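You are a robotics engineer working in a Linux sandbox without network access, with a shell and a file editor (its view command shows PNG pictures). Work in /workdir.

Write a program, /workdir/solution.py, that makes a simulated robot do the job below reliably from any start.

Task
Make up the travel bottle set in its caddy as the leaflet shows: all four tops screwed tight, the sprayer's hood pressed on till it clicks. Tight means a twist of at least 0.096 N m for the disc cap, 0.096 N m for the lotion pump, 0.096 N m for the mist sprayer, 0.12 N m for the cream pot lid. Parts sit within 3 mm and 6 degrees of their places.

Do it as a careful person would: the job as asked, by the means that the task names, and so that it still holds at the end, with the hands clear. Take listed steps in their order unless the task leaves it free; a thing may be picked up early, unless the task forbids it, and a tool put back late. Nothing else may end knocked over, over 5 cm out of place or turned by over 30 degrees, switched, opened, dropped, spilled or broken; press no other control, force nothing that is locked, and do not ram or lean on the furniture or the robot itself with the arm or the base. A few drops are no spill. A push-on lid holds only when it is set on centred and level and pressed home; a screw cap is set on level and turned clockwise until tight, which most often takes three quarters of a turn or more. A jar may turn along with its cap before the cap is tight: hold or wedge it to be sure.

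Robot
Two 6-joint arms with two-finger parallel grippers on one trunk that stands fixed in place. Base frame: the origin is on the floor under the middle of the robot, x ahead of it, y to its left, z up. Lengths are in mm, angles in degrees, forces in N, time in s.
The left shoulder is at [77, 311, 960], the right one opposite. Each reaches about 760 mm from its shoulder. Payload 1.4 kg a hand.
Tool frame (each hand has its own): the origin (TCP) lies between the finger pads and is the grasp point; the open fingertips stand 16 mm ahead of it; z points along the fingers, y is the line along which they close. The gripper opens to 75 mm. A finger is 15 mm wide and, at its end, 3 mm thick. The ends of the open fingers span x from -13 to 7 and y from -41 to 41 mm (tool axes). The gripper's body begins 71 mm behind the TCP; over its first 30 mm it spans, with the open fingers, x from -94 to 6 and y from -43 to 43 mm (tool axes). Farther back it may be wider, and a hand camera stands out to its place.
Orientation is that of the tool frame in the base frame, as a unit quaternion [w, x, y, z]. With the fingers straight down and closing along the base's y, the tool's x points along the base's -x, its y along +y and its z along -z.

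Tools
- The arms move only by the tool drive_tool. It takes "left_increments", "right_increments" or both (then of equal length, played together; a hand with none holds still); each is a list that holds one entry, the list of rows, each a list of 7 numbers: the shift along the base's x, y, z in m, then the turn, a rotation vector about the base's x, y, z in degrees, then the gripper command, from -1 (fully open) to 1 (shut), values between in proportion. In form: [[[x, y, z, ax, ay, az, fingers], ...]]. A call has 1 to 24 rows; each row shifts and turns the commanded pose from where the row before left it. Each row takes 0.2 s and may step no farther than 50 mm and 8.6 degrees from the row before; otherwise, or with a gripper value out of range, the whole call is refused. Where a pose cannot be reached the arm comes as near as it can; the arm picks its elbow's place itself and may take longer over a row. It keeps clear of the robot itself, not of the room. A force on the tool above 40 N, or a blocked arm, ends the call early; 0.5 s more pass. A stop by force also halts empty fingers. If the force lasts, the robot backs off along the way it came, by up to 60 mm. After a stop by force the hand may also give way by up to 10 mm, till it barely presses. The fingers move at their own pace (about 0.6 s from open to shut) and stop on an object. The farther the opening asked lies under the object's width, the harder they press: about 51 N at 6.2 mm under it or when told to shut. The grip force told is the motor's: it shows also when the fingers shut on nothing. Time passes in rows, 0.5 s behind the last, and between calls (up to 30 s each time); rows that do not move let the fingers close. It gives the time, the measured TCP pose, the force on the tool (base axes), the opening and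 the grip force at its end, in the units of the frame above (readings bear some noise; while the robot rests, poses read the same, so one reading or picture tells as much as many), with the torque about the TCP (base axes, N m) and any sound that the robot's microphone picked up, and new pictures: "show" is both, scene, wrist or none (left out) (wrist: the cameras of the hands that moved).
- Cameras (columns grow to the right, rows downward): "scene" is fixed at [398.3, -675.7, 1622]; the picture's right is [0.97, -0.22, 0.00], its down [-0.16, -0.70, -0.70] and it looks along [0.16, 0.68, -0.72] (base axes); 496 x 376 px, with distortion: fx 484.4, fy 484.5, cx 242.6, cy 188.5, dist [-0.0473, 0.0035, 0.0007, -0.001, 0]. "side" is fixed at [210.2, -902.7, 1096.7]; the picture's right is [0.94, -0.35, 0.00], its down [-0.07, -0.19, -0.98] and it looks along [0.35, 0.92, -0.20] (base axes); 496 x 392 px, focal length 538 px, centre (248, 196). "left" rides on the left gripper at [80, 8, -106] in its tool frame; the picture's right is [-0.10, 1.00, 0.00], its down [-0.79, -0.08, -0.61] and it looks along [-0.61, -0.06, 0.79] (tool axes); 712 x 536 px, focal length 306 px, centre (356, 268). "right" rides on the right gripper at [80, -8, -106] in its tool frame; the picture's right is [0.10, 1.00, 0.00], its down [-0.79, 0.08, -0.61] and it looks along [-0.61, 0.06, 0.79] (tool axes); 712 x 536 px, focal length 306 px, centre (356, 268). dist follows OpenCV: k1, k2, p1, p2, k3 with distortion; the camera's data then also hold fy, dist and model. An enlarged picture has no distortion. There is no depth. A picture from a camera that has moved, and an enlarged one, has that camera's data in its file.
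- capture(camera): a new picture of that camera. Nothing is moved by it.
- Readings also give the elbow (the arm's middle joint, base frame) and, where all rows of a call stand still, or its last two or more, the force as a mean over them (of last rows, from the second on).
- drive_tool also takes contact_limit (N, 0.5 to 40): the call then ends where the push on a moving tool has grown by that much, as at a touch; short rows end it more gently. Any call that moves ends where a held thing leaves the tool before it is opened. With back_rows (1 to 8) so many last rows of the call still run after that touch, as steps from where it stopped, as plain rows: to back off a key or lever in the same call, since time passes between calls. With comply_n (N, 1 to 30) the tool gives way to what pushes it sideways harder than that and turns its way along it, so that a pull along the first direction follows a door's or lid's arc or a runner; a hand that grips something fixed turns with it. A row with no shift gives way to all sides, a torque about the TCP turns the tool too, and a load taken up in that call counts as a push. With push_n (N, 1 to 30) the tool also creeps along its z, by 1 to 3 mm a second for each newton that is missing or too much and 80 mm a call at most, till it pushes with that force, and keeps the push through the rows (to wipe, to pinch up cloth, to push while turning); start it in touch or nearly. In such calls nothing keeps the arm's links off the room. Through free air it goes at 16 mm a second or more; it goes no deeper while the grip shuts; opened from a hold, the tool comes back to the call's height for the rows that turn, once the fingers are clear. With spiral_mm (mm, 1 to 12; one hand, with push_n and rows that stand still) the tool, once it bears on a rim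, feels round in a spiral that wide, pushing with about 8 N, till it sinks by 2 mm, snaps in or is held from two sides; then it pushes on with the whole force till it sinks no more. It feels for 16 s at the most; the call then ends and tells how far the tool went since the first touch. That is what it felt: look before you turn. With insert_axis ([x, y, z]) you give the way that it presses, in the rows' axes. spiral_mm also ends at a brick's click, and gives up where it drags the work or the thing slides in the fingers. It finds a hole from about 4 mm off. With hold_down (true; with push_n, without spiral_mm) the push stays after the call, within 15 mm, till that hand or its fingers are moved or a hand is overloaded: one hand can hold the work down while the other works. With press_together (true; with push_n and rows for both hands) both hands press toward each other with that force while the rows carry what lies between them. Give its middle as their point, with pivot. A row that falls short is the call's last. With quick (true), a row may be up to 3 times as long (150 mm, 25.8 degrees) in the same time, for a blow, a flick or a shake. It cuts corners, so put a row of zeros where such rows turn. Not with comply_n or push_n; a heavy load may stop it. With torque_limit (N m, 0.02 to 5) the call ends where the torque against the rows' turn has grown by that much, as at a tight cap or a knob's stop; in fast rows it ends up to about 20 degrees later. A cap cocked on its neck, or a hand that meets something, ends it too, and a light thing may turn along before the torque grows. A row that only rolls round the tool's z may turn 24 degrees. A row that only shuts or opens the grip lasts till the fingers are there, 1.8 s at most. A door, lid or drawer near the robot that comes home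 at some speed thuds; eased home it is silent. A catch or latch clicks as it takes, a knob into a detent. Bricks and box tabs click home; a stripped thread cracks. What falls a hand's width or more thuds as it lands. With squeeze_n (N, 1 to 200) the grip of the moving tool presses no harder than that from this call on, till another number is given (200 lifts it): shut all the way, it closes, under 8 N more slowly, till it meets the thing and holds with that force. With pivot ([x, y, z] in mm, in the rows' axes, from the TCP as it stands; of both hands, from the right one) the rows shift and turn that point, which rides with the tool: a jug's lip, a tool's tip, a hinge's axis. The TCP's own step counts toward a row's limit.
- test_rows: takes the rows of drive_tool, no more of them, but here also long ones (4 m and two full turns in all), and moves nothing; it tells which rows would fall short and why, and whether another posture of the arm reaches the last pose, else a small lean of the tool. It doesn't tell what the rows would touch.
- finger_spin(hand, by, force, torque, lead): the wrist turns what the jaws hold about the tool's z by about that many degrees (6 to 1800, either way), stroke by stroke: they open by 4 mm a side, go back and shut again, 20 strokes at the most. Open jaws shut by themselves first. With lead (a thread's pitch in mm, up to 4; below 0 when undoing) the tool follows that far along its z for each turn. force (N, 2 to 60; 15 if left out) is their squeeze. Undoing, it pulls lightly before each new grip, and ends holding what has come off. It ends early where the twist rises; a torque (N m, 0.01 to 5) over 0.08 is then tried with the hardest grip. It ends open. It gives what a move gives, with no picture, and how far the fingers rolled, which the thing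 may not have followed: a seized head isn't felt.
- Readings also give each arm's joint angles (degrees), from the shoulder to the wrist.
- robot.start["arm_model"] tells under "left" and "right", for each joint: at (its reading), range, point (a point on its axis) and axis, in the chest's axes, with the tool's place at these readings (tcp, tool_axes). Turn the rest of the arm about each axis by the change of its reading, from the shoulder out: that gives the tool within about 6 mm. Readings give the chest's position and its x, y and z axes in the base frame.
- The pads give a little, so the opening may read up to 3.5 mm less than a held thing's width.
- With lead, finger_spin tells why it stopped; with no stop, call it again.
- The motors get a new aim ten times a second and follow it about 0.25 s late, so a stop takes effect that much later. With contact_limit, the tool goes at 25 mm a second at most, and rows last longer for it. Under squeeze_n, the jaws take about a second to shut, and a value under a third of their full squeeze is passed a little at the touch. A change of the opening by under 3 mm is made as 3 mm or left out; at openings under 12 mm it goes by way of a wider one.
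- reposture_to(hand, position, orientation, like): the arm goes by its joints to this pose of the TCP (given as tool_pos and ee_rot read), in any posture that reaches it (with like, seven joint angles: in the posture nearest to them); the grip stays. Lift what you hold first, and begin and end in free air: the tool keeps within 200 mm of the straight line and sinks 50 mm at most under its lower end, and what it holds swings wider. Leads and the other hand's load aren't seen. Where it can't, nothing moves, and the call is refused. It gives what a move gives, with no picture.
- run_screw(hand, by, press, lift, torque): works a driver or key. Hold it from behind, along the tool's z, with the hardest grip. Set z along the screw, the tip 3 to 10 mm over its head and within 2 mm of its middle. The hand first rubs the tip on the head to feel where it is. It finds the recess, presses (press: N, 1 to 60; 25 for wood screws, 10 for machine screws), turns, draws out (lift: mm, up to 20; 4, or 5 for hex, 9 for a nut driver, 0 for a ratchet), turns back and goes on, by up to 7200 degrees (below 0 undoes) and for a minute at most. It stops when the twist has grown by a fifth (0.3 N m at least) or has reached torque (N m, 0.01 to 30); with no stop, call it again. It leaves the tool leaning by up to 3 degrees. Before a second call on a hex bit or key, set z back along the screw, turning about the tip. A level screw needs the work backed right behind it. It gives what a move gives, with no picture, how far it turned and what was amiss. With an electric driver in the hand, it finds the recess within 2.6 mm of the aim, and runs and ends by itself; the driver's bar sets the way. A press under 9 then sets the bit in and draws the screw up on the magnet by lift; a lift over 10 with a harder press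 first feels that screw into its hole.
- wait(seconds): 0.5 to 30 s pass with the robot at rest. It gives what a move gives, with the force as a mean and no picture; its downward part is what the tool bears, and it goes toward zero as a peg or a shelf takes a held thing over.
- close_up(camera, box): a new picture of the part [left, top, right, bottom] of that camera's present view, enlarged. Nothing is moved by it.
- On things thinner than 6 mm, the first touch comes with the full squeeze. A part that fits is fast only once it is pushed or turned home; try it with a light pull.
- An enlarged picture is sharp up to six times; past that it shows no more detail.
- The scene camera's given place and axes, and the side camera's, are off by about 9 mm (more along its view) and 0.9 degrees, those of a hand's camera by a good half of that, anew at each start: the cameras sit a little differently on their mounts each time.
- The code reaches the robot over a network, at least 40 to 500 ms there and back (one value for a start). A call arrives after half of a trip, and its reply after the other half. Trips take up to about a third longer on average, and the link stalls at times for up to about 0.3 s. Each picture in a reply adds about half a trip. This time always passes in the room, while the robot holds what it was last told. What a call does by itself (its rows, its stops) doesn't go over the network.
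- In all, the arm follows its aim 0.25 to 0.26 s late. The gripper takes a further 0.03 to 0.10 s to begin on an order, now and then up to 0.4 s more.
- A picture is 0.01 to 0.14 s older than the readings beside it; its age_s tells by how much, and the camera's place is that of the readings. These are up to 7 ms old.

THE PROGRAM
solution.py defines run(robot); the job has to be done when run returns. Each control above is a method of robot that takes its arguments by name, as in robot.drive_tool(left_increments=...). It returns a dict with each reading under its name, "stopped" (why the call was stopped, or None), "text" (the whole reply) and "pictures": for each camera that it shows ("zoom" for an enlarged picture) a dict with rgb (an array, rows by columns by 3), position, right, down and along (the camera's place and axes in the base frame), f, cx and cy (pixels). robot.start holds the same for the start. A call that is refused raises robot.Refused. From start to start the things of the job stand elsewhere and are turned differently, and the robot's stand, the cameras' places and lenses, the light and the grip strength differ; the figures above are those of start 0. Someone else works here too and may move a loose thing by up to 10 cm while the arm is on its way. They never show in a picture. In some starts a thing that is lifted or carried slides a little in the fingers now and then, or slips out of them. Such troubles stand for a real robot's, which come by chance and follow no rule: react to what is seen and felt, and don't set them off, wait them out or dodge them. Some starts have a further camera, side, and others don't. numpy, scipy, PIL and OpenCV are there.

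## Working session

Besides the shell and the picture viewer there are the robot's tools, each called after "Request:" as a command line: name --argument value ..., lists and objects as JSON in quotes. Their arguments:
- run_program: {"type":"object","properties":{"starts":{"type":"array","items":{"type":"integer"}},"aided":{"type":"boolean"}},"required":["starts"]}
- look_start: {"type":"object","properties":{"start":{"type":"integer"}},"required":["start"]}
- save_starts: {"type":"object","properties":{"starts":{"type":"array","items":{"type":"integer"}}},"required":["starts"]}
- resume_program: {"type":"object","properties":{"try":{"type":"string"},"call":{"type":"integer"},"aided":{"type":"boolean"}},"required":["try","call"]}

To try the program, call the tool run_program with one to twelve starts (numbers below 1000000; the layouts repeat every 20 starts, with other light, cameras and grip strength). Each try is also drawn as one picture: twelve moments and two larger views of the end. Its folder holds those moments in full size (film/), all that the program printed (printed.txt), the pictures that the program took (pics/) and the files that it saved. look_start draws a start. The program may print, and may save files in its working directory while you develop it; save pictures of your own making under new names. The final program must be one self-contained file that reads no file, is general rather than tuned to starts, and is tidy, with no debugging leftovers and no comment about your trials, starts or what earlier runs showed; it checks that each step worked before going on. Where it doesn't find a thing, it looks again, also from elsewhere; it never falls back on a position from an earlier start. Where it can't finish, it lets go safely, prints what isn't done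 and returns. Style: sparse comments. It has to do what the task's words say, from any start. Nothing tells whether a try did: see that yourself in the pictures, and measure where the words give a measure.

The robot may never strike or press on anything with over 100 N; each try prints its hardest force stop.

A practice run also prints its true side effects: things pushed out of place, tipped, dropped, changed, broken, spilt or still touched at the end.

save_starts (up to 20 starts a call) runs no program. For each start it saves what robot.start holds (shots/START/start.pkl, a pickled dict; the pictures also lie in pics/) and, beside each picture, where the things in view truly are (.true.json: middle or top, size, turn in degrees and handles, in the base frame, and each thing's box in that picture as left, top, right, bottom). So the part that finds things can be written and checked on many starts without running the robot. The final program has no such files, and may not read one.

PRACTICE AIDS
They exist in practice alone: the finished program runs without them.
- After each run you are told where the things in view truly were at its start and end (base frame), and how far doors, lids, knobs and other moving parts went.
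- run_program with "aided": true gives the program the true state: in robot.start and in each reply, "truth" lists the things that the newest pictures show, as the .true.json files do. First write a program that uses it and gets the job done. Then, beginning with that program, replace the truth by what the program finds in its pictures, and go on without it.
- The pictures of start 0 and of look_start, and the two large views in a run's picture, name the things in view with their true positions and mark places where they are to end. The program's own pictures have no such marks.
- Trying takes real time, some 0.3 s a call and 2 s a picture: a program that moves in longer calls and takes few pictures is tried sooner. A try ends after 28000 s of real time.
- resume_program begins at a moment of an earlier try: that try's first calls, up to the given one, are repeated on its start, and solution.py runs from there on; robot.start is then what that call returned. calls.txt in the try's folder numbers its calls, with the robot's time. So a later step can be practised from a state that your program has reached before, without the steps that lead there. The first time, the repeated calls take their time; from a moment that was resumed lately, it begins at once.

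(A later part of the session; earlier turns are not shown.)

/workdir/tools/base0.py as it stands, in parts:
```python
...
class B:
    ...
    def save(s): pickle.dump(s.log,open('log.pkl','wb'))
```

Request:
run_program --starts '[0,1,2,5,8,9,15,16]'

```text
start 0: the program ran to its end; ended at 98 s after 60 calls; force stops 0; side effects: none; picture: runs/006_start0/film.png
truly, at the start (base frame, mm): green refill bottle middle [500.0, 235.0, 792.0], turned -90.0 degrees; orange refill bottle middle [500.0, 160.0, 792.0], turned -90.0 degrees; blue refill bottle middle [500.0, 85.0, 792.0], turned -90.0 degrees; pink cream pot middle [500.0, 5.0, 773.0], turned -90.0 degrees; disc cap middle [490.0, -75.0, 760.0], turned -90.0 degrees; lotion pump middle [656.0, -110.0, 803.0], turned -90.0 degrees; mist sprayer middle [660.0, -185.0, 802.0], turned -90.0 degrees; sprayer hood middle [555.0, -185.0, 761.0], turned 180.0 degrees; cream pot lid middle [480.0, -160.0, 756.0], turned -90.0 degrees; hair towel middle [576.0, 576.0, 763.0], its own corners [[556.0, 567.0, 745.0], [682.0, 479.0, 748.0], [667.0, 660.0, 745.0], [465.0, 712.0, 745.0]], 33% lying open
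truly, at the end (base frame, mm): green refill bottle middle [500.0, 235.0, 792.0], turned -90.0 degrees; orange refill bottle middle [500.0, 160.0, 792.0], turned -90.0 degrees; blue refill bottle middle [500.0, 85.0, 792.0], turned -90.0 degrees; pink cream pot middle [500.0, 5.0, 773.0], turned -90.0 degrees; disc cap middle [490.0, -75.0, 760.0], turned -90.0 degrees; lotion pump middle [656.0, -110.0, 803.0], turned -90.0 degrees; mist sprayer middle [660.0, -185.0, 802.0], turned -90.0 degrees; sprayer hood middle [555.0, -185.0, 761.0], turned 180.0 degrees; cream pot lid middle [480.0, -160.0, 756.0], turned -90.0 degrees; hair towel middle [576.0, 576.0, 763.0], its own corners [[556.0, 567.0, 745.0], [682.0, 479.0, 748.0], [667.0, 660.0, 745.0], [465.0, 712.0, 745.0]], 33% lying open; bottle caddy middle [655.0, 110.0, 765.0], turned -90.0 degrees; grey work board middle [575.0, 25.0, 777.0], turned -90.0 degrees
12 -0.15] F [-0.6, 0.4, 0.5] [-0.03, -0.03, 0.0] t 5.6
left go (440, 160, 900) err [-1.1  0.6  1.1] [ 0.22 -0.5  -0.09] F [0.3, -0.8, 0.0] [0.04, -0.01, 0.0] t 7.9
left go (470, 200, 900) err [ 0.5 -1.9 -0.9] [-0.24  0.26 -0.05] F [-1.4, 0.7, 0.5] [-0.04, -0.02, -0.05] t 10.9
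left go (480, 120, 890) err [2.2 3.  0.2] [ 0.5  -0.38  0.78] F [-1.3, 1.0, -1.3] [-0.01, 0.01, 0.0] t 15.5
left go (560, 160, 900) err [-1.4 -1.4  0.2] [-0.57 -0.25 -0.67] F [1.0, -0.7, 0.5] [0.03, -0.02, -0.03] t 18.6
left go (600, 200, 890) err [-0.4 -2.3 -6.4] [ 0.28  0.8  -0.38] F [0.5, -0.8, 0.1] [-0.01, 0.01, -0.03] t 21.4
left go (560, 260, 900) err [0.9 2.4 7.3] [-0.59 -0.57  0.76] F [0.4, -0.6, 0.2] [-0.01, -0.05, 0.01] t 25.4
left go (420, 200, 890) err [-0.2 -1.3 -5.2] [-0.24  0.92 -0.24] F [0.7, 0.5, -0.2] [0.0, 0.02, -0.04] t 28.3
left go (470, 100, 890) err [0.1 1.6 3.3] [ 0.47 -0.42 -0.26] F [-1.2, 0.3, 0.3] [-0.02, -0.01, 0.01] t 32.2
left go (520, 40, 890) err [-0.6  0.   0.7] [ 0.07 -0.3   0.47] F [-0.6, 0.0, -0.6] [-0.02, 0.01, 0.04] t 35.6
left go (400, 350, 980) err [ 1.8 -1.2 -0.2] [ 0.01  0.68 -0.41] F [0.0, 0.4, 0.1] [-0.01, 0.01, -0.01] t 40.0
grip 74.7 0.2
grip 37.6 0.0
grip 0.0 39.0
grip 75.0 0.1
right go (400, -100, 950) err [ 0.8 -0.2 -0.2] [ 0.23 -0.48  0.11] F [-0.9, 0.2, -0.2] [-0.01, 0.01, 0.0] t 52.0
right go (440, -100, 900) err [0.5 2.7 3. ] [0.14 0.03 0.08] F [-1.3, 0.3, -0.1] [0.0, 0.02, 0.01] t 54.3
right go (480, -170, 880) err [-1.8 -2.5 -1.3] [0.24 0.26 0.05] F [-0.3, -0.1, 0.2] [0.04, 0.0, 0.05] t 57.5
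right go (470, -60, 890) err [ 1.  -2.6 -1.3] [-0.32 -0.58 -0.74] F [-1.4, -0.3, -0.6] [-0.01, 0.0, 0.02] t 62.5
right go (590, -150, 900) err [-1.6  1.1  1.9] [0.27 0.25 1.24] F [-2.3, 0.5, -1.7] [0.03, 0.0, 0.04] t 66.1
right go (600, -120, 900) err [ 1.5 -0.9  1.2] [ 0.23 -0.01 -0.46] F [-1.7, -0.6, -0.4] [-0.01, -0.01, -0.03] t 68.9
right go (520, -200, 900) err [-2.5  2.6 -7. ] [-0.57  0.1  -0.43] F [0.5, 0.3, -0.1] [-0.01, 0.0, 0.01] t 73.4
right go (420, -100, 890) err [ 4.3 -0.5  1.3] [ 0.44 -0.04  0.4 ] F [1.3, 0.2, -0.1] [0.03, -0.02, 0.01] t 76.2
right go (470, -60, 890) err [-1.9  0.   2.8] [ 0.16 -0.01  0.  ] F [-0.6, -0.4, -0.6] [0.02, 0.0, -0.02] t 80.4
right go (540, 30, 890) err [-1.6  0.6  0.5] [ 0.09 -0.74 -0.28] F [-3.5, -2.6, -0.1] [-0.04, -0.03, 0.04] t 83.9
right go (400, -350, 980) err [2.5 0.7 1.3] [-0.25  0.52 -0.04] F [0.5, 0.6, -0.3] [0.02, 0.01, -0.04] t 89.0
grip 75.0 0.0
grip 38.0 0.0
grip 0.0 38.9
grip 75.0 0.2

start 1: the program ran to its end; ended at 98 s after 60 calls; force stops 0; side effects: none; picture: runs/006_start1/film.png
truly, at the start (base frame, mm): green refill bottle middle [500.0, 235.0, 792.0], turned -90.0 degrees; orange refill bottle middle [500.0, 160.0, 792.0], turned -90.0 degrees; blue refill bottle middle [500.0, 85.0, 792.0], turned -90.0 degrees; pink cream pot middle [500.0, 5.0, 773.0], turned -90.0 degrees; disc cap middle [490.0, -75.0, 760.0], turned -90.0 degrees; lotion pump middle [656.0, -110.0, 803.0], turned -90.0 degrees; mist sprayer middle [660.0, -185.0, 802.0], turned -90.0 degrees; sprayer hood middle [555.0, -185.0, 761.0], turned 180.0 degrees; cream pot lid middle [480.0, -160.0, 756.0], turned -90.0 degrees; grey work board middle [575.0, 25.0, 777.0], turned -90.0 degrees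; bottle caddy middle [655.0, 110.0, 765.0], turned -90.0 degrees
truly, at the end (base frame, mm): green refill bottle middle [500.0, 235.0, 792.0], turned -90.0 degrees; orange refill bottle middle [500.0, 160.0, 792.0], turned -90.0 degrees; blue refill bottle middle [500.0, 85.0, 792.0], turned -90.0 degrees; pink cream pot middle [500.0, 5.0, 773.0], turned -90.0 degrees; disc cap middle [490.0, -75.0, 760.0], turned -90.0 degrees; lotion pump middle [656.0, -110.0, 803.0], turned -90.0 degrees; mist sprayer middle [660.0, -185.0, 802.0], turned -90.0 degrees; sprayer hood middle [555.0, -185.0, 761.0], turned 180.0 degrees; cream pot lid middle [480.0, -160.0, 756.0], turned -90.0 degrees; hair towel middle [576.0, 576.0, 763.0], its own corners [[556.0, 567.0, 745.0], [682.0, 479.0, 748.0], [667.0, 660.0, 745.0], [465.0, 712.0, 745.0]], 33% lying open; bottle caddy middle [655.0, 110.0, 765.0], turned -90.0 degrees
 0.39] F [-1.1, 0.6, 0.7] [0.01, 0.0, 0.02] t 3.8
left go (440, 160, 900) err [ 1.7 -4.   1.5] [-0.43  0.01 -0.8 ] F [-0.1, -0.3, -0.4] [0.01, 0.0, 0.0] t 6.1
left go (470, 200, 900) err [-2.1  1.3 -2.5] [0.13 0.08 0.12] F [-2.0, 0.9, 0.1] [-0.02, 0.0, 0.0] t 9.1
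left go (480, 120, 890) err [ 1.3  0.7 -0.1] [ 0.14 -0.09  0.7 ] F [-1.3, -0.5, 0.0] [-0.02, 0.01, 0.01] t 13.8
left go (560, 160, 900) err [-0.3 -1.5  2.5] [-0.12 -0.28 -0.56] F [-1.6, 0.4, -1.2] [0.04, -0.06, -0.02] t 16.9
left go (600, 200, 890) err [ 1.1 -2.1 -7. ] [-0.17  0.95 -0.19] F [1.5, -0.3, 0.1] [-0.02, -0.01, -0.04] t 19.7
left go (560, 260, 900) err [-1.1  4.9  4.9] [-0.16 -0.62  0.59] F [-1.0, -0.9, 0.5] [0.02, 0.01, 0.03] t 23.8
left go (420, 200, 890) err [-0.2  0.6 -3.1] [-0.44  0.56 -0.41] F [0.4, 0.4, -0.8] [0.03, 0.02, 0.01] t 26.9
left go (470, 100, 890) err [ 1.2 -0.3  0.9] [ 0.25 -0.33  0.27] F [-0.9, 1.1, -0.5] [-0.02, -0.01, 0.0] t 30.9
left go (520, 40, 890) err [-0.3 -0.9  2.3] [-0.18 -0.27  0.12] F [-0.5, 0.8, 0.1] [-0.02, -0.05, 0.02] t 34.4
left go (400, 350, 980) err [-0.5 -0.3 -1.4] [0.35 0.62 0.1 ] F [0.7, -0.1, -0.3] [0.0, 0.04, 0.0] t 38.9
grip 75.1 0.1
grip 38.0 0.1
grip 0.0 40.1
grip 75.1 0.0
right go (400, -100, 950) err [ 2.4 -2.9  0.5] [ 0.34 -0.23 -0.21] F [-0.8, -0.7, 0.0] [0.01, 0.02, -0.01] t 51.1
right go (440, -100, 900) err [-0.6  3.5  1.4] [ 0.23 -0.07  0.32] F [0.9, 1.4, 0.6] [0.01, 0.05, 0.03] t 53.4
right go (480, -170, 880) err [-2.3  1.9 -0.2] [-0.21 -0.14  0.22] F [-0.6, -0.6, -0.1] [0.05, 0.02, -0.01] t 56.6
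right go (470, -60, 890) err [ 2.1 -4.4  1.2] [-0.51 -0.41 -0.99] F [-1.0, 0.7, -0.3] [-0.01, -0.01, -0.02] t 61.5
right go (590, -150, 900) err [-3.9  2.6 -1.8] [0.06 0.11 0.81] F [-1.0, 0.1, 0.5] [-0.03, 0.02, 0.0] t 65.3
right go (600, -120, 900) err [ 1.9 -2.1  1.8] [ 0.2  -0.12 -0.1 ] F [-1.5, -0.9, 0.1] [0.02, -0.01, 0.03] t 68.2
right go (520, -200, 900) err [-1.6  1.  -5. ] [-0.46  0.28 -0.25] F [0.1, -0.1, 0.0] [0.0, -0.01, -0.05] t 72.7
right go (420, -100, 890) err [ 2.3 -1.   0.7] [ 0.53 -0.12  0.29] F [1.0, 1.1, -0.4] [0.01, 0.02, 0.0] t 75.6
right go (470, -60, 890) err [1.4 0.  1.8] [ 0.03 -0.1  -0.29] F [-0.9, -1.4, 0.0] [0.03, 0.01, 0.06] t 79.8
right go (540, 30, 890) err [-0.3  2.9  0.5] [-0.18 -0.18 -0.08] F [-3.9, -2.1, 0.1] [0.03, -0.04, -0.05] t 83.6
right go (400, -350, 980) err [-0.1 -1.   0.2] [-0.22  0.11 -0.29] F [0.8, 0.8, 0.8] [0.01, 0.02, -0.04] t 88.6
grip 75.1 0.0
grip 38.0 0.1
grip 0.0 40.6
grip 75.1 0.0

start 2: the program ran to its end; ended at 89 s after 60 calls; force stops 0; side effects: none; picture: runs/006_start2/film.png
truly, at the start (base frame, mm): green refill bottle middle [500.0, 235.0, 792.0], turned -90.0 degrees; orange refill bottle middle [500.0, 160.0, 792.0], turned -90.0 degrees; blue refill bottle middle [500.0, 85.0, 792.0], turned -90.0 degrees; pink cream pot middle [500.0, 5.0, 773.0], turned -90.0 degrees; disc cap middle [490.0, -75.0, 760.0], turned -90.0 degrees; lotion pump middle [656.0, -110.0, 803.0], turned -90.0 degrees; mist sprayer middle [660.0, -185.0, 802.0], turned -90.0 degrees; sprayer hood middle [555.0, -185.0, 761.0], turned 180.0 degrees; cream pot lid middle [480.0, -160.0, 756.0], turned -90.0 degrees; hair towel middle [576.0, 576.0, 763.0], its own corners [[556.0, 567.0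, 745.0], [682.0, 479.0, 748.0], [667.0, 660.0, 745.0], [465.0, 712.0, 745.0]], 33% lying open
truly, at the end (base frame, mm): green refill bottle middle [500.0, 235.0, 792.0], turned -90.0 degrees; orange refill bottle middle [500.0, 160.0, 792.0], turned -90.0 degrees; blue refill bottle middle [500.0, 85.0, 792.0], turned -90.0 degrees; pink cream pot middle [500.0, 5.0, 773.0], turned -90.0 degrees; disc cap middle [490.0, -75.0, 760.0], turned -90.0 degrees; lotion pump middle [656.0, -110.0, 803.0], turned -90.0 degrees; mist sprayer middle [660.0, -185.0, 802.0], turned -90.0 degrees; sprayer hood middle [555.0, -185.0, 761.0], turned 180.0 degrees; cream pot lid middle [480.0, -160.0, 756.0], turned -90.0 degrees; hair towel middle [576.0, 576.0, 763.0], its own corners [[556.0, 567.0, 745.0], [682.0, 479.0, 748.0], [667.0, 660.0, 745.0], [465.0, 712.0, 745.0]], 33% lying open; bottle caddy middle [655.0, 110.0, 765.0], turned -90.0 degrees; grey work board middle [575.0, 25.0, 777.0], turned -90.0 degrees
 0.5, -0.7] [0.0, -0.01, -0.04] t 5.3
left go (440, 160, 900) err [ 0.7 -2.6  3.7] [-0.09 -0.22 -0.15] F [-0.2, -0.1, 1.2] [0.01, 0.0, -0.02] t 7.2
left go (470, 200, 900) err [ 0.8 -0.8 -2.9] [-0.02 -0.16 -0.27] F [0.4, 0.1, 1.0] [-0.03, 0.03, -0.01] t 9.9
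left go (480, 120, 890) err [1.  2.6 1.6] [ 0.28 -0.28  0.84] F [-1.1, -0.2, 0.8] [0.02, 0.0, 0.0] t 14.0
left go (560, 160, 900) err [-1.1 -4.5 -1.1] [-0.44 -0.13 -0.63] F [-1.7, -0.3, 1.6] [0.0, -0.01, -0.03] t 16.8
left go (600, 200, 890) err [-0.2  1.2 -4.7] [ 0.19  0.95 -0.17] F [0.6, -0.7, 0.6] [-0.04, -0.02, -0.03] t 19.2
left go (560, 260, 900) err [ 0.3 -0.1  5.4] [-0.54 -0.48  0.74] F [-1.2, -0.5, -0.1] [-0.02, 0.0, 0.03] t 23.0
left go (420, 200, 890) err [ 1.3  1.2 -2.5] [-0.07  0.81 -0.44] F [0.9, -0.1, -0.9] [-0.05, 0.01, 0.02] t 25.7
left go (470, 100, 890) err [-0.9  0.1  1.3] [-0.08 -0.47 -0.12] F [-1.0, 0.7, 0.3] [0.0, -0.01, -0.02] t 29.4
left go (520, 40, 890) err [ 1.4 -0.5  0.4] [ 0.46 -0.67  0.51] F [-1.3, -0.1, -0.2] [-0.01, -0.03, 0.01] t 32.5
left go (400, 350, 980) err [-1.5 -1.5 -2.4] [-0.06  0.36 -0.32] F [-1.9, -0.6, -1.3] [-0.01, -0.05, 0.0] t 36.7
grip 75.0 0.0
grip 38.1 0.2
grip 0.0 39.4
grip 75.0 0.0
right go (400, -100, 950) err [ 1.  -0.3  1.9] [ 0.42 -0.1  -0.08] F [-1.2, -0.8, 0.0] [-0.01, 0.02, 0.01] t 47.8
right go (440, -100, 900) err [-0.5  2.8  2.6] [ 0.   -0.1   0.28] F [3.2, 1.8, 0.6] [-0.03, 0.01, 0.03] t 49.7
right go (480, -170, 880) err [ 0.2 -1.5 -2.6] [-0.2   0.32 -0.14] F [0.2, -0.3, -0.7] [0.0, -0.02, 0.02] t 52.6
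right go (470, -60, 890) err [ 1.7 -1.   0.4] [ 0.15 -0.18 -0.84] F [3.3, 1.6, 1.8] [-0.03, 0.02, -0.05] t 57.4
right go (590, -150, 900) err [-2.2  2.3 -0.4] [0.05 0.22 0.82] F [-1.2, -0.1, -0.3] [0.0, 0.01, 0.02] t 60.7
right go (600, -120, 900) err [-0.3 -2.8  0.2] [-0.05  0.01 -0.08] F [-0.3, 0.1, 0.8] [0.0, -0.01, 0.0] t 63.2
right go (520, -200, 900) err [ 1.6  1.3 -1. ] [-0.16  0.03 -0.32] F [-0.1, -0.3, 0.6] [-0.02, -0.03, -0.02] t 67.3
right go (420, -100, 890) err [-0.4 -0.7 -1.4] [ 0.15 -0.01  0.39] F [1.8, 0.2, -0.5] [0.02, 0.0, 0.06] t 69.8
right go (470, -60, 890) err [-0.2 -1.   2.3] [-0.16 -0.08 -0.12] F [-1.0, -1.2, -0.7] [0.04, -0.03, 0.01] t 73.7
right go (540, 30, 890) err [-0.1  1.3  2.3] [ 0.18 -0.24 -0.6 ] F [-1.4, -1.1, 0.0] [0.02, -0.03, -0.03] t 77.0
right go (400, -350, 980) err [ 2.2  1.2 -1.2] [-0.01  0.52  0.41] F [1.6, -0.9, -0.3] [0.02, 0.0, 0.03] t 81.7
grip 75.0 0.0
grip 38.1 0.1
grip 0.0 39.1
grip 75.0 0.1

start 5: the program ran to its end; ended at 99 s after 60 calls; force stops 0; side effects: none; picture: runs/006_start5/film.png
truly, at the start (base frame, mm): green refill bottle middle [500.0, 235.0, 792.0], turned -90.0 degrees; orange refill bottle middle [500.0, 160.0, 792.0], turned -90.0 degrees; blue refill bottle middle [500.0, 85.0, 792.0], turned -90.0 degrees; pink cream pot middle [500.0, 5.0, 773.0], turned -90.0 degrees; disc cap middle [490.0, -75.0, 760.0], turned -90.0 degrees; lotion pump middle [656.0, -110.0, 803.0], turned -90.0 degrees; mist sprayer middle [660.0, -185.0, 802.0], turned -90.0 degrees; sprayer hood middle [555.0, -185.0, 761.0], turned 180.0 degrees; cream pot lid middle [480.0, -160.0, 756.0], turned -90.0 degrees; grey work board middle [575.0, 25.0, 777.0], turned -90.0 degrees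; bottle caddy middle [655.0, 110.0, 765.0], turned -90.0 degrees
truly, at the end (base frame, mm): green refill bottle middle [500.0, 235.0, 792.0], turned -90.0 degrees; orange refill bottle middle [500.0, 160.0, 792.0], turned -90.0 degrees; blue refill bottle middle [500.0, 85.0, 792.0], turned -90.0 degrees; pink cream pot middle [500.0, 5.0, 773.0], turned -90.0 degrees; disc cap middle [490.0, -75.0, 760.0], turned -90.0 degrees; lotion pump middle [656.0, -110.0, 803.0], turned -90.0 degrees; mist sprayer middle [660.0, -185.0, 802.0], turned -90.0 degrees; sprayer hood middle [555.0, -185.0, 761.0], turned 180.0 degrees; cream pot lid middle [480.0, -160.0, 756.0], turned -90.0 degrees; hair towel middle [576.0, 576.0, 763.0], its own corners [[556.0, 567.0, 745.0], [682.0, 479.0, 748.0], [667.0, 660.0, 745.0], [465.0, 712.0, 745.0]], 33% lying open; bottle caddy middle [655.0, 110.0, 765.0], turned -90.0 degrees; grey work board middle [575.0, 25.0, 777.0], turned -90.0 degrees
.18] F [-2.1, 0.5, 0.3] [-0.01, 0.02, 0.01] t 3.7
left go (440, 160, 900) err [ 1.5 -2.2  1.8] [-0.39 -0.44 -0.55] F [-1.1, -0.3, -0.2] [-0.02, 0.03, -0.07] t 6.0
left go (470, 200, 900) err [ 0.2  0.6 -2. ] [0.12 0.19 0.01] F [-0.7, 0.3, -0.1] [-0.03, -0.04, -0.01] t 9.1
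left go (480, 120, 890) err [0.9 2.2 0.9] [-0.03  0.12  0.76] F [-0.9, 1.0, -1.2] [0.0, -0.01, -0.04] t 14.0
left go (560, 160, 900) err [-0.2 -2.9  0.2] [-0.04 -0.06 -0.78] F [-1.4, 0.8, -1.2] [-0.02, -0.04, 0.0] t 17.1
left go (600, 200, 890) err [ 0.1  1.2 -6.1] [-0.13  0.84  0.32] F [1.8, -0.3, 0.4] [0.03, 0.0, 0.0] t 20.0
left go (560, 260, 900) err [-0.6  0.7  5.7] [-0.28 -0.35  0.2 ] F [-1.3, 0.5, 0.5] [0.01, 0.02, 0.03] t 24.4
left go (420, 200, 890) err [-0.3 -0.5 -2.4] [-0.4   0.05 -0.31] F [-0.2, -0.8, 0.1] [0.0, 0.01, -0.01] t 27.4
left go (470, 100, 890) err [0.  2.  1.8] [ 0.38 -0.17  0.21] F [-0.3, 0.8, 0.3] [0.0, -0.02, -0.01] t 31.3
left go (520, 40, 890) err [ 0.  -2.1  1.1] [-0.07 -0.15  0.28] F [-0.9, 0.7, -0.3] [0.01, 0.0, 0.0] t 34.8
left go (400, 350, 980) err [ 1.9  0.1 -2.2] [-0.15  0.78 -0.38] F [0.0, -0.7, -0.1] [-0.04, 0.03, 0.01] t 39.4
grip 75.0 0.1
grip 38.0 0.0
grip 0.0 43.3
grip 74.9 0.1
right go (400, -100, 950) err [ 1.3  1.7 -1.1] [ 0.16 -0.61 -0.13] F [-3.2, -2.6, -1.8] [0.01, -0.02, 0.04] t 52.0
right go (440, -100, 900) err [0.7 0.4 2.8] [-0.01  0.12  0.18] F [0.0, -0.7, 0.2] [0.01, 0.01, 0.01] t 54.3
right go (480, -170, 880) err [-1.3 -0.7 -0.3] [ 0.13 -0.07  0.39] F [-0.2, -0.6, -0.1] [0.05, 0.01, -0.02] t 57.7
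right go (470, -60, 890) err [ 3.  -1.3 -1.3] [-0.31 -0.3  -0.96] F [1.2, -0.1, 0.2] [-0.02, 0.01, -0.03] t 62.6
right go (590, -150, 900) err [-1.4  1.3  2.1] [ 0.24 -0.12  1.1 ] F [0.3, 0.2, -0.2] [-0.02, 0.02, 0.0] t 66.3
right go (600, -120, 900) err [-0.6 -1.9  0. ] [ 0.04  0.   -0.29] F [-1.0, -0.9, 0.5] [0.02, 0.02, 0.0] t 69.2
right go (520, -200, 900) err [-0.1  1.  -3.9] [-0.06  0.   -0.57] F [-0.1, 0.5, -0.3] [0.02, -0.02, -0.02] t 73.8
right go (420, -100, 890) err [ 0.3 -1.8 -0.8] [-0.49  0.55  0.68] F [0.4, 2.3, 0.6] [-0.02, 0.0, 0.04] t 76.7
right go (470, -60, 890) err [-1.2  0.9  3.9] [ 0.07 -0.87 -0.25] F [-0.5, -1.1, -0.2] [0.01, 0.06, 0.03] t 81.0
right go (540, 30, 890) err [1.  1.4 1.1] [-0.31 -0.39 -0.56] F [-1.8, -1.5, 0.3] [-0.03, -0.01, -0.02] t 84.8
right go (400, -350, 980) err [ 1.2 -0.1 -1.7] [-0.1   0.36  0.35] F [0.6, 1.0, 0.4] [0.01, -0.01, 0.0] t 90.0
grip 74.6 0.0
grip 37.6 0.1
grip 0.0 43.0
grip 74.6 0.0

start 8: the program ran to its end; ended at 82 s after 60 calls; force stops 0; side effects: none; picture: runs/006_start8/film.png
truly, at the start (base frame, mm): green refill bottle middle [500.0, 235.0, 792.0], turned -90.0 degrees; orange refill bottle middle [500.0, 160.0, 792.0], turned -90.0 degrees; blue refill bottle middle [500.0, 85.0, 792.0], turned -90.0 degrees; pink cream pot middle [500.0, 5.0, 773.0], turned -90.0 degrees; disc cap middle [490.0, -75.0, 760.0], turned -90.0 degrees; lotion pump middle [656.0, -110.0, 803.0], turned -90.0 degrees; mist sprayer middle [660.0, -185.0, 802.0], turned -90.0 degrees; sprayer hood middle [555.0, -185.0, 761.0], turned 180.0 degrees; cream pot lid middle [480.0, -160.0, 756.0], turned -90.0 degrees; hair towel middle [576.0, 576.0, 763.0], its own corners [[556.0, 567.0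, 745.0], [682.0, 479.0, 748.0], [667.0, 660.0, 745.0], [465.0, 712.0, 745.0]], 33% lying open
truly, at the end (base frame, mm): green refill bottle middle [500.0, 235.0, 792.0], turned -90.0 degrees; orange refill bottle middle [500.0, 160.0, 792.0], turned -90.0 degrees; blue refill bottle middle [500.0, 85.0, 792.0], turned -90.0 degrees; pink cream pot middle [500.0, 5.0, 773.0], turned -90.0 degrees; disc cap middle [490.0, -75.0, 760.0], turned -90.0 degrees; lotion pump middle [656.0, -110.0, 803.0], turned -90.0 degrees; mist sprayer middle [660.0, -185.0, 802.0], turned -90.0 degrees; sprayer hood middle [555.0, -185.0, 761.0], turned 180.0 degrees; cream pot lid middle [480.0, -160.0, 756.0], turned -90.0 degrees; hair towel middle [576.0, 576.0, 763.0], its own corners [[556.0, 567.0, 745.0], [682.0, 479.0, 748.0], [667.0, 660.0, 745.0], [465.0, 712.0, 745.0]], 33% lying open; bottle caddy middle [655.0, 110.0, 765.0], turned -90.0 degrees; grey work board middle [575.0, 25.0, 777.0], turned -90.0 degrees
-1.2, 1.3] [0.0, 0.04, -0.04] t 5.3
left go (440, 160, 900) err [ 1.3 -2.2  2.8] [-0.03 -0.36 -0.6 ] F [-0.2, 0.1, -0.9] [-0.03, -0.01, 0.01] t 7.0
left go (470, 200, 900) err [ 0.7  0.4 -2.3] [-0.11  0.04  0.2 ] F [-1.9, 0.6, -0.3] [-0.01, -0.02, -0.04] t 9.5
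left go (480, 120, 890) err [0.9 2.9 1.6] [-0.1  -0.12  0.52] F [-0.6, 0.1, 0.1] [-0.01, 0.0, -0.01] t 13.6
left go (560, 160, 900) err [-1.3 -2.9 -0.2] [-0.22  0.07 -0.95] F [-2.1, -0.5, -0.2] [-0.02, 0.0, 0.0] t 16.1
left go (600, 200, 890) err [-0.2 -0.4 -5.6] [0.11 0.69 0.04] F [1.0, -0.9, -0.1] [-0.03, 0.05, -0.02] t 18.4
left go (560, 260, 900) err [-0.1 -0.1  5.3] [-0.34 -0.64  0.66] F [-0.1, 0.4, 0.3] [0.0, -0.02, -0.01] t 22.1
left go (420, 200, 890) err [ 0.9  1.  -1.9] [-0.32  0.56 -0.34] F [0.8, 0.0, -1.1] [0.02, 0.02, -0.04] t 24.6
left go (470, 100, 890) err [-0.8 -0.3  1.6] [-0.1  -0.21 -0.12] F [-0.2, 0.6, -0.6] [-0.01, -0.01, -0.03] t 27.8
left go (520, 40, 890) err [-1.1 -0.7  1.2] [ 0.18 -0.7   0.54] F [-0.8, -0.8, -0.3] [-0.03, 0.03, 0.02] t 30.7
left go (400, 350, 980) err [ 1.5  0.5 -4. ] [-0.25  0.62 -0.04] F [0.8, 0.2, 0.4] [0.02, -0.02, 0.06] t 34.6
grip 75.1 0.1
grip 38.0 0.0
grip 0.0 45.5
grip 75.1 0.1
right go (400, -100, 950) err [-0.2  2.   1.2] [ 0.59 -0.17 -0.42] F [-1.1, -1.3, -1.4] [0.07, -0.01, -0.01] t 44.3
right go (440, -100, 900) err [-0.8  1.2  2.6] [-0.18  0.1   0.49] F [0.4, -0.6, 0.7] [0.02, -0.02, 0.0] t 46.0
right go (480, -170, 880) err [ 0.4  0.4 -0.2] [-0.06 -0.05  0.12] F [-0.8, -0.3, 0.3] [0.01, 0.0, -0.03] t 48.7
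right go (470, -60, 890) err [ 2.1 -4.1 -1.5] [-0.16 -0.36 -0.8 ] F [-0.3, -0.9, 0.9] [-0.01, -0.06, -0.02] t 53.2
right go (590, -150, 900) err [-2.6  2.3  0.1] [ 0.15 -0.02  0.97] F [-0.5, 0.3, -0.3] [0.0, 0.0, 0.02] t 56.3
right go (600, -120, 900) err [ 1.  -2.   1.9] [ 0.03 -0.1  -0.29] F [-0.4, -0.5, -1.1] [0.02, 0.01, 0.01] t 58.6
right go (520, -200, 900) err [ 1.   1.1 -4. ] [-0.3  -0.17 -0.4 ] F [0.9, 1.2, 0.6] [-0.01, 0.03, 0.03] t 62.5
right go (420, -100, 890) err [ 0.  -2.  -1.4] [-0.21  0.5   0.35] F [1.4, 0.6, -0.2] [-0.03, 0.02, 0.03] t 64.8
right go (470, -60, 890) err [-0.7 -0.2  3.3] [ 0.29 -0.49  0.2 ] F [-0.1, -0.6, 0.0] [0.0, 0.0, 0.01] t 68.4
right go (540, 30, 890) err [0.2 1.6 1.5] [-0.14 -0.38 -0.35] F [-1.9, -1.2, 0.2] [0.02, -0.02, -0.03] t 71.3
right go (400, -350, 980) err [ 2.   1.4 -3.3] [-0.36  0.62  0.31] F [0.5, -1.1, 0.7] [0.04, -0.01, -0.02] t 75.8
grip 75.1 0.1
grip 38.0 0.1
grip 0.0 45.3
grip 75.1 0.0

start 9: the program ran to its end; ended at 88 s after 60 calls; force stops 0; side effects: none; picture: runs/006_start9/film.png
truly, at the start (base frame, mm): green refill bottle middle [500.0, 235.0, 792.0], turned -90.0 degrees; orange refill bottle middle [500.0, 160.0, 792.0], turned -90.0 degrees; blue refill bottle middle [500.0, 85.0, 792.0], turned -90.0 degrees; pink cream pot middle [500.0, 5.0, 773.0], turned -90.0 degrees; disc cap middle [490.0, -75.0, 760.0], turned -90.0 degrees; lotion pump middle [656.0, -110.0, 803.0], turned -90.0 degrees; mist sprayer middle [660.0, -185.0, 802.0], turned -90.0 degrees; sprayer hood middle [555.0, -185.0, 761.0], turned 180.0 degrees; cream pot lid middle [480.0, -160.0, 756.0], turned -90.0 degrees; grey work board middle [575.0, 25.0, 777.0], turned -90.0 degrees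; bottle caddy middle [655.0, 110.0, 765.0], turned -90.0 degrees
truly, at the end (base frame, mm): green refill bottle middle [500.0, 235.0, 792.0], turned -90.0 degrees; orange refill bottle middle [500.0, 160.0, 792.0], turned -90.0 degrees; blue refill bottle middle [500.0, 85.0, 792.0], turned -90.0 degrees; pink cream pot middle [500.0, 5.0, 773.0], turned -90.0 degrees; disc cap middle [490.0, -75.0, 760.0], turned -90.0 degrees; lotion pump middle [656.0, -110.0, 803.0], turned -90.0 degrees; mist sprayer middle [660.0, -185.0, 802.0], turned -90.0 degrees; sprayer hood middle [555.0, -185.0, 761.0], turned 180.0 degrees; cream pot lid middle [480.0, -160.0, 756.0], turned -90.0 degrees; hair towel middle [576.0, 576.0, 763.0], its own corners [[556.0, 567.0, 745.0], [682.0, 479.0, 748.0], [667.0, 660.0, 745.0], [465.0, 712.0, 745.0]], 33% lying open; bottle caddy middle [655.0, 110.0, 765.0], turned -90.0 degrees
15 0.27] F [0.2, -0.9, -0.8] [0.04, -0.01, 0.02] t 3.5
left go (440, 160, 900) err [ 0.6 -0.9  3.1] [-0.47 -0.21 -0.68] F [0.3, -0.6, -0.2] [-0.03, 0.02, 0.01] t 5.4
left go (470, 200, 900) err [ 0.3 -1.8 -1.4] [ 0.02  0.19 -0.13] F [-1.0, -0.2, 0.2] [0.01, 0.01, 0.01] t 8.1
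left go (480, 120, 890) err [2.  2.6 0.9] [ 0.12 -0.58  0.97] F [-0.1, 1.5, 0.8] [0.0, 0.0, 0.01] t 12.4
left go (560, 160, 900) err [-3.2 -2.9 -0.2] [-0.26  0.19 -0.73] F [-1.6, 0.9, -0.6] [0.0, -0.02, 0.01] t 15.2
left go (600, 200, 890) err [-0.2  0.  -4.3] [ 0.04  0.69 -0.11] F [0.2, -0.2, -0.3] [-0.01, 0.02, -0.05] t 17.7
left go (560, 260, 900) err [0.9 1.2 4.5] [-0.53 -0.11  0.52] F [-1.3, -0.4, 0.9] [0.0, -0.02, -0.03] t 21.6
left go (420, 200, 890) err [ 0.4 -0.2 -3.6] [-0.12  0.06 -0.34] F [1.4, 0.6, 0.1] [0.03, -0.07, -0.05] t 24.4
left go (470, 100, 890) err [-0.5 -0.2  1.4] [ 0.03 -0.46 -0.07] F [-2.2, 1.1, 0.5] [-0.02, 0.0, 0.01] t 27.9
left go (520, 40, 890) err [-0.7  0.2  1.4] [0.27 0.02 0.5 ] F [-0.4, 0.9, 1.0] [0.0, 0.01, -0.01] t 31.0
left go (400, 350, 980) err [ 2.  -0.5 -3.7] [ 0.07  0.52 -0.09] F [0.8, -0.5, -0.3] [-0.01, -0.01, -0.01] t 35.2
grip 75.0 0.0
grip 38.1 0.1
grip 0.0 45.9
grip 75.0 0.0
right go (400, -100, 950) err [2.5 3.3 0.3] [ 0.28 -0.37  0.48] F [-0.6, -1.3, -0.4] [0.04, -0.01, -0.03] t 46.0
right go (440, -100, 900) err [0.9 0.4 1.9] [ 0.19 -0.19 -0.03] F [0.4, 0.7, 1.2] [-0.02, -0.04, -0.01] t 47.9
right go (480, -170, 880) err [-0.8 -2.7  2.1] [-0.13  0.33  0.23] F [-1.5, -0.3, -1.1] [0.01, -0.03, -0.03] t 50.8
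right go (470, -60, 890) err [ 0.8 -1.8 -1.5] [ 0.01 -0.4  -0.89] F [-0.9, -1.8, 0.5] [-0.01, 0.0, -0.03] t 55.3
right go (590, -150, 900) err [-3.9  3.7 -0.8] [0.11 0.34 0.96] F [-1.1, 0.5, -1.2] [0.02, 0.0, 0.0] t 58.7
right go (600, -120, 900) err [ 2.3 -3.9  0.8] [ 0.04  0.   -0.29] F [-1.2, 0.2, 1.0] [0.0, 0.06, -0.02] t 61.3
right go (520, -200, 900) err [-1.4  2.7 -5. ] [ 0.06  0.14 -0.34] F [-0.1, 0.7, -0.8] [-0.04, -0.03, -0.02] t 65.4
right go (420, -100, 890) err [2.1 1.4 1.7] [-0.2   0.22  0.32] F [0.7, -0.1, 0.5] [0.01, 0.02, 0.05] t 67.9
right go (470, -60, 890) err [-0.1 -1.8  2.1] [ 0.03 -0.36 -0.04] F [-0.1, -1.4, -0.2] [0.01, -0.02, 0.03] t 71.8
right go (540, 30, 890) err [0.2 1.1 1.3] [-0.28 -0.43 -0.29] F [-2.1, -0.6, 0.4] [0.02, -0.02, -0.04] t 75.2
right go (400, -350, 980) err [ 2.8 -0.3 -0.1] [-0.23 -0.05  0.12] F [0.6, -0.3, -0.6] [0.02, 0.0, 0.0] t 79.9
grip 75.0 0.0
grip 38.1 0.0
grip 0.0 46.2
grip 74.9 0.1

start 15: the program ran to its end; ended at 89 s after 60 calls; force stops 0; side effects: none; picture: runs/006_start15/film.png
truly, at the start (base frame, mm): green refill bottle middle [500.0, 235.0, 792.0], turned -90.0 degrees; orange refill bottle middle [500.0, 160.0, 792.0], turned -90.0 degrees; blue refill bottle middle [500.0, 85.0, 792.0], turned -90.0 degrees; pink cream pot middle [500.0, 5.0, 773.0], turned -90.0 degrees; disc cap middle [490.0, -75.0, 760.0], turned -90.0 degrees; lotion pump middle [656.0, -110.0, 803.0], turned -90.0 degrees; mist sprayer middle [660.0, -185.0, 802.0], turned -90.0 degrees; sprayer hood middle [555.0, -185.0, 761.0], turned 180.0 degrees; cream pot lid middle [480.0, -160.0, 756.0], turned -90.0 degrees; grey work board middle [575.0, 25.0, 777.0], turned -90.0 degrees; bottle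 caddy middle [655.0, 110.0, 765.0], turned -90.0 degrees
truly, at the end (base frame, mm): green refill bottle middle [500.0, 235.0, 792.0], turned -90.0 degrees; orange refill bottle middle [500.0, 160.0, 792.0], turned -90.0 degrees; blue refill bottle middle [500.0, 85.0, 792.0], turned -90.0 degrees; pink cream pot middle [500.0, 5.0, 773.0], turned -90.0 degrees; disc cap middle [490.0, -75.0, 760.0], turned -90.0 degrees; lotion pump middle [656.0, -110.0, 803.0], turned -90.0 degrees; mist sprayer middle [660.0, -185.0, 802.0], turned -90.0 degrees; sprayer hood middle [555.0, -185.0, 761.0], turned 180.0 degrees; cream pot lid middle [480.0, -160.0, 756.0], turned -90.0 degrees; hair towel middle [576.0, 576.0, 763.0], its own corners [[556.0, 567.0, 745.0], [682.0, 479.0, 748.0], [667.0, 660.0, 745.0], [465.0, 712.0, 745.0]], 33% lying open; bottle caddy middle [655.0, 110.0, 765.0], turned -90.0 degrees; grey work board middle [575.0, 25.0, 777.0], turned -90.0 degrees
0.04 -0.18  0.02] F [-2.2, 0.4, -1.1] [0.04, -0.04, 0.02] t 3.4
left go (440, 160, 900) err [ 0.5 -1.4  0.6] [-0.28 -0.22 -0.42] F [-0.4, 0.3, 0.5] [0.0, 0.05, -0.02] t 5.4
left go (470, 200, 900) err [-1.   0.3 -2.2] [-0.02  0.17  0.22] F [-0.7, 0.2, -0.6] [0.02, -0.04, -0.03] t 8.2
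left go (480, 120, 890) err [0.4 2.8 1.3] [ 0.16 -0.1   0.59] F [-1.8, 0.0, 0.4] [0.01, -0.01, 0.01] t 12.6
left go (560, 160, 900) err [-2.3 -2.4 -0.9] [-0.1   0.17 -0.93] F [-2.2, -0.3, 0.8] [0.0, 0.06, -0.03] t 15.4
left go (600, 200, 890) err [ 0.6 -0.9 -4.1] [0.06 0.69 0.15] F [0.7, 0.5, 0.0] [-0.03, 0.02, 0.03] t 18.0
left go (560, 260, 900) err [1.2 1.2 4.5] [-0.4  -0.31  0.61] F [0.2, -0.5, 0.1] [0.03, 0.0, -0.02] t 22.0
left go (420, 200, 890) err [ 0.5  1.2 -2. ] [-0.16 -0.04 -0.32] F [0.2, 0.4, -0.5] [-0.02, 0.02, -0.05] t 24.8
left go (470, 100, 890) err [-0.5  0.2  1.2] [-0.33 -0.23 -0.46] F [-1.6, -0.1, 0.2] [-0.02, 0.0, 0.02] t 28.4
left go (520, 40, 890) err [-0.5 -1.6  1.4] [ 0.17 -0.48  0.38] F [1.0, -0.4, 0.3] [0.03, 0.0, 0.06] t 31.4
left go (400, 350, 980) err [ 1.5  2.5 -1.9] [-0.07  0.36  0.09] F [0.6, 0.1, 0.6] [-0.04, 0.0, 0.01] t 35.6
grip 74.8 0.2
grip 37.8 0.0
grip 0.0 41.8
grip 75.0 0.0
right go (400, -100, 950) err [0.1 0.7 1.5] [ 0.48 -0.55  0.02] F [-0.5, -1.5, -0.6] [0.02, 0.03, 0.01] t 46.9
right go (440, -100, 900) err [0.1 2.4 2.4] [-0.17  0.22  0.39] F [0.0, -0.2, 0.0] [-0.01, 0.01, 0.04] t 48.9
right go (480, -170, 880) err [-0.5 -0.6 -1.9] [-0.02 -0.05 -0.22] F [-0.7, -0.8, 0.5] [0.03, -0.02, -0.01] t 51.9
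right go (470, -60, 890) err [ 0.8 -2.5 -0.4] [-0.23 -0.29 -0.63] F [-0.1, -0.3, 0.0] [0.01, 0.01, 0.03] t 56.7
right go (590, -150, 900) err [-3.3  1.4  0.3] [-0.02  0.21  1.03] F [-1.1, -1.0, -0.2] [0.0, 0.04, 0.0] t 60.1
right go (600, -120, 900) err [ 1.9 -1.2  1.1] [ 0.16 -0.37 -0.35] F [-0.4, 0.0, -0.5] [-0.02, 0.01, 0.0] t 62.7
right go (520, -200, 900) err [-0.8  1.3 -6. ] [-0.36  0.25 -0.51] F [-1.1, -0.4, -0.9] [0.01, 0.02, -0.02] t 66.8
right go (420, -100, 890) err [1.8 0.2 0.8] [-0.11  0.03  0.29] F [0.6, -0.1, -0.2] [0.0, 0.01, 0.05] t 69.5
right go (470, -60, 890) err [ 0.4 -0.6  3.4] [ 0.24 -0.59  0.31] F [-0.2, -0.6, -0.7] [0.01, 0.0, 0.04] t 73.4
right go (540, 30, 890) err [-0.5  2.   0.9] [-0.34 -0.6  -0.31] F [0.0, 0.1, -0.2] [0.02, -0.02, -0.05] t 76.7
right go (400, -350, 980) err [ 0.6 -1.5 -3.7] [0.15 0.62 0.39] F [1.2, 0.1, 0.0] [0.02, 0.02, -0.01] t 81.4
grip 74.5 0.1
grip 37.6 0.1
grip 0.0 41.5
grip 75.0 0.1

start 16: the program ran to its end; ended at 105 s after 60 calls; force stops 0; side effects: none; picture: runs/006_start16/film.png
truly, at the start (base frame, mm): green refill bottle middle [500.0, 235.0, 792.0], turned -90.0 degrees; orange refill bottle middle [500.0, 160.0, 792.0], turned -90.0 degrees; blue refill bottle middle [500.0, 85.0, 792.0], turned -90.0 degrees; pink cream pot middle [500.0, 5.0, 773.0], turned -90.0 degrees; disc cap middle [490.0, -75.0, 760.0], turned -90.0 degrees; lotion pump middle [656.0, -110.0, 803.0], turned -90.0 degrees; mist sprayer middle [660.0, -185.0, 802.0], turned -90.0 degrees; sprayer hood middle [555.0, -185.0, 761.0], turned 180.0 degrees; cream pot lid middle [480.0, -160.0, 756.0], turned -90.0 degrees; grey work board middle [575.0, 25.0, 777.0], turned -90.0 degrees
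truly, at the end (base frame, mm): green refill bottle middle [500.0, 235.0, 792.0], turned -90.0 degrees; orange refill bottle middle [500.0, 160.0, 792.0], turned -90.0 degrees; blue refill bottle middle [500.0, 85.0, 792.0], turned -90.0 degrees; pink cream pot middle [500.0, 5.0, 773.0], turned -90.0 degrees; disc cap middle [490.0, -75.0, 760.0], turned -90.0 degrees; lotion pump middle [656.0, -110.0, 803.0], turned -90.0 degrees; mist sprayer middle [660.0, -185.0, 802.0], turned -90.0 degrees; sprayer hood middle [555.0, -185.0, 761.0], turned 180.0 degrees; cream pot lid middle [480.0, -160.0, 756.0], turned -90.0 degrees; hair towel middle [576.0, 576.0, 763.0], its own corners [[556.0, 567.0, 745.0], [682.0, 479.0, 748.0], [667.0, 660.0, 745.0], [465.0, 712.0, 745.0]], 33% lying open; bottle caddy middle [655.0, 110.0, 765.0], turned -90.0 degrees
  0.35] F [0.1, -0.5, -0.3] [-0.05, -0.01, 0.0] t 5.1
left go (440, 160, 900) err [-0.2 -1.5  0.6] [-0.05 -0.02 -0.97] F [-0.7, -0.1, 0.7] [0.0, 0.03, -0.01] t 7.6
left go (470, 200, 900) err [ 0.2  0.1 -1.6] [0.17 0.32 0.37] F [-0.8, 0.3, -0.3] [0.01, -0.02, -0.04] t 10.8
left go (480, 120, 890) err [0.6 3.3 0.1] [-0.06  0.01  0.66] F [-0.9, 0.0, 0.4] [0.0, -0.01, 0.05] t 15.8
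left go (560, 160, 900) err [-1.1 -4.   0.3] [ 0.02  0.04 -1.01] F [0.1, 0.0, 0.2] [0.0, 0.0, -0.02] t 18.9
left go (600, 200, 890) err [ 0.3 -0.2 -6.1] [-0.19  0.69  0.17] F [0.6, -0.6, 0.4] [0.0, 0.0, -0.03] t 22.0
left go (560, 260, 900) err [0.2 0.5 4.3] [-0.38 -0.66  0.39] F [-1.5, 0.4, -1.4] [0.02, -0.01, 0.02] t 26.4
left go (420, 200, 890) err [ 2.2  1.7 -1.2] [ 0.11  0.52 -0.19] F [0.7, 0.0, -0.5] [0.01, -0.01, 0.01] t 29.7
left go (470, 100, 890) err [-2.2  1.1  0.9] [-0.28 -0.64 -0.2 ] F [-1.1, 0.0, -0.1] [0.01, 0.02, -0.03] t 33.8
left go (520, 40, 890) err [-0.8 -1.9  1.5] [ 0.24 -0.08  0.51] F [-2.1, 0.9, -0.5] [0.01, -0.02, -0.01] t 37.4
left go (400, 350, 980) err [ 1.5  0.8 -3.6] [ 0.04  0.36 -0.25] F [0.8, -0.4, 0.5] [-0.02, 0.01, 0.01] t 42.1
grip 74.9 0.0
grip 37.8 0.0
grip 0.0 46.2
grip 74.9 0.1
right go (400, -100, 950) err [-0.3 -0.6  2. ] [0.47 0.02 0.28] F [-1.3, 0.0, -1.4] [0.02, 0.0, 0.01] t 55.3
right go (440, -100, 900) err [0.2 1.9 2. ] [ 0.16 -0.31  0.19] F [0.0, -0.3, 0.7] [-0.02, 0.03, -0.02] t 57.7
right go (480, -170, 880) err [ 0.5 -1.1 -2.6] [0.29 0.02 0.18] F [0.1, -0.5, -0.8] [0.05, 0.02, -0.03] t 61.2
right go (470, -60, 890) err [ 0.4 -3.6  1.1] [-0.68 -0.48 -1.28] F [-0.9, -0.6, -0.1] [0.04, -0.01, -0.02] t 66.5
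right go (590, -150, 900) err [-2.7  4.2 -0.8] [0.34 0.26 1.03] F [-1.4, -0.7, 0.1] [0.01, 0.01, 0.08] t 70.4
right go (600, -120, 900) err [ 2.2 -2.7  0.7] [-0.35 -0.32 -0.32] F [-1.1, -0.7, 0.3] [-0.01, -0.01, -0.04] t 73.6
right go (520, -200, 900) err [-0.4  1.9 -3.9] [-0.38  0.2  -0.36] F [-1.4, 0.5, -0.3] [0.0, -0.04, -0.02] t 78.3
right go (420, -100, 890) err [ 0.5 -1.6  1.1] [0.41 0.18 0.57] F [-0.1, -0.9, -0.6] [-0.02, 0.01, 0.07] t 81.4
right go (470, -60, 890) err [-0.1 -0.3  0.9] [-0.28 -0.18 -0.16] F [-1.5, -0.3, 0.1] [0.0, 0.02, 0.0] t 85.9
right go (540, 30, 890) err [-1.8  1.8  1.8] [ 0.21 -0.28 -0.32] F [-1.9, -0.9, -0.1] [0.02, -0.02, 0.01] t 89.8
right go (400, -350, 980) err [ 2.3 -1.9 -1.7] [-0.35  0.11 -0.1 ] F [-0.4, 0.2, -0.5] [0.01, 0.01, -0.03] t 95.1
grip 74.9 0.2
grip 37.8 0.0
grip 0.0 46.2
grip 74.9 0.0
```

```bash
ls /workdir/runs
```

```text
002_start0
003_start1
004_start0
005_start1
006_start0
006_start1
006_start15
006_start16
006_start2
006_start5
006_start8
006_start9
```

```bash
cd /workdir
python3 - <<'E'
from PIL import Image
import glob
W=Image.new('RGB',(445*4,335*4))
for k,s in enumerate([0,1,2,5,8,9,15,16]):
    L=sorted(glob.glob(f'/workdir/runs/006_start{s}/pics/*_left.png'))[1:]; R=sorted(glob.glob(f'/workdir/runs/006_start{s}/pics/*_right.png'))[1:]
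    W.paste(Image.open(L[0]).resize((445,335)),((k%4)*445,(k//4)*335))
    W.paste(Image.open(R[4]).resize((445,335)),((k%4)*445,(2+k//4)*335))
W.save('/tmp/a.png')
E
```

```text
(no output)
```

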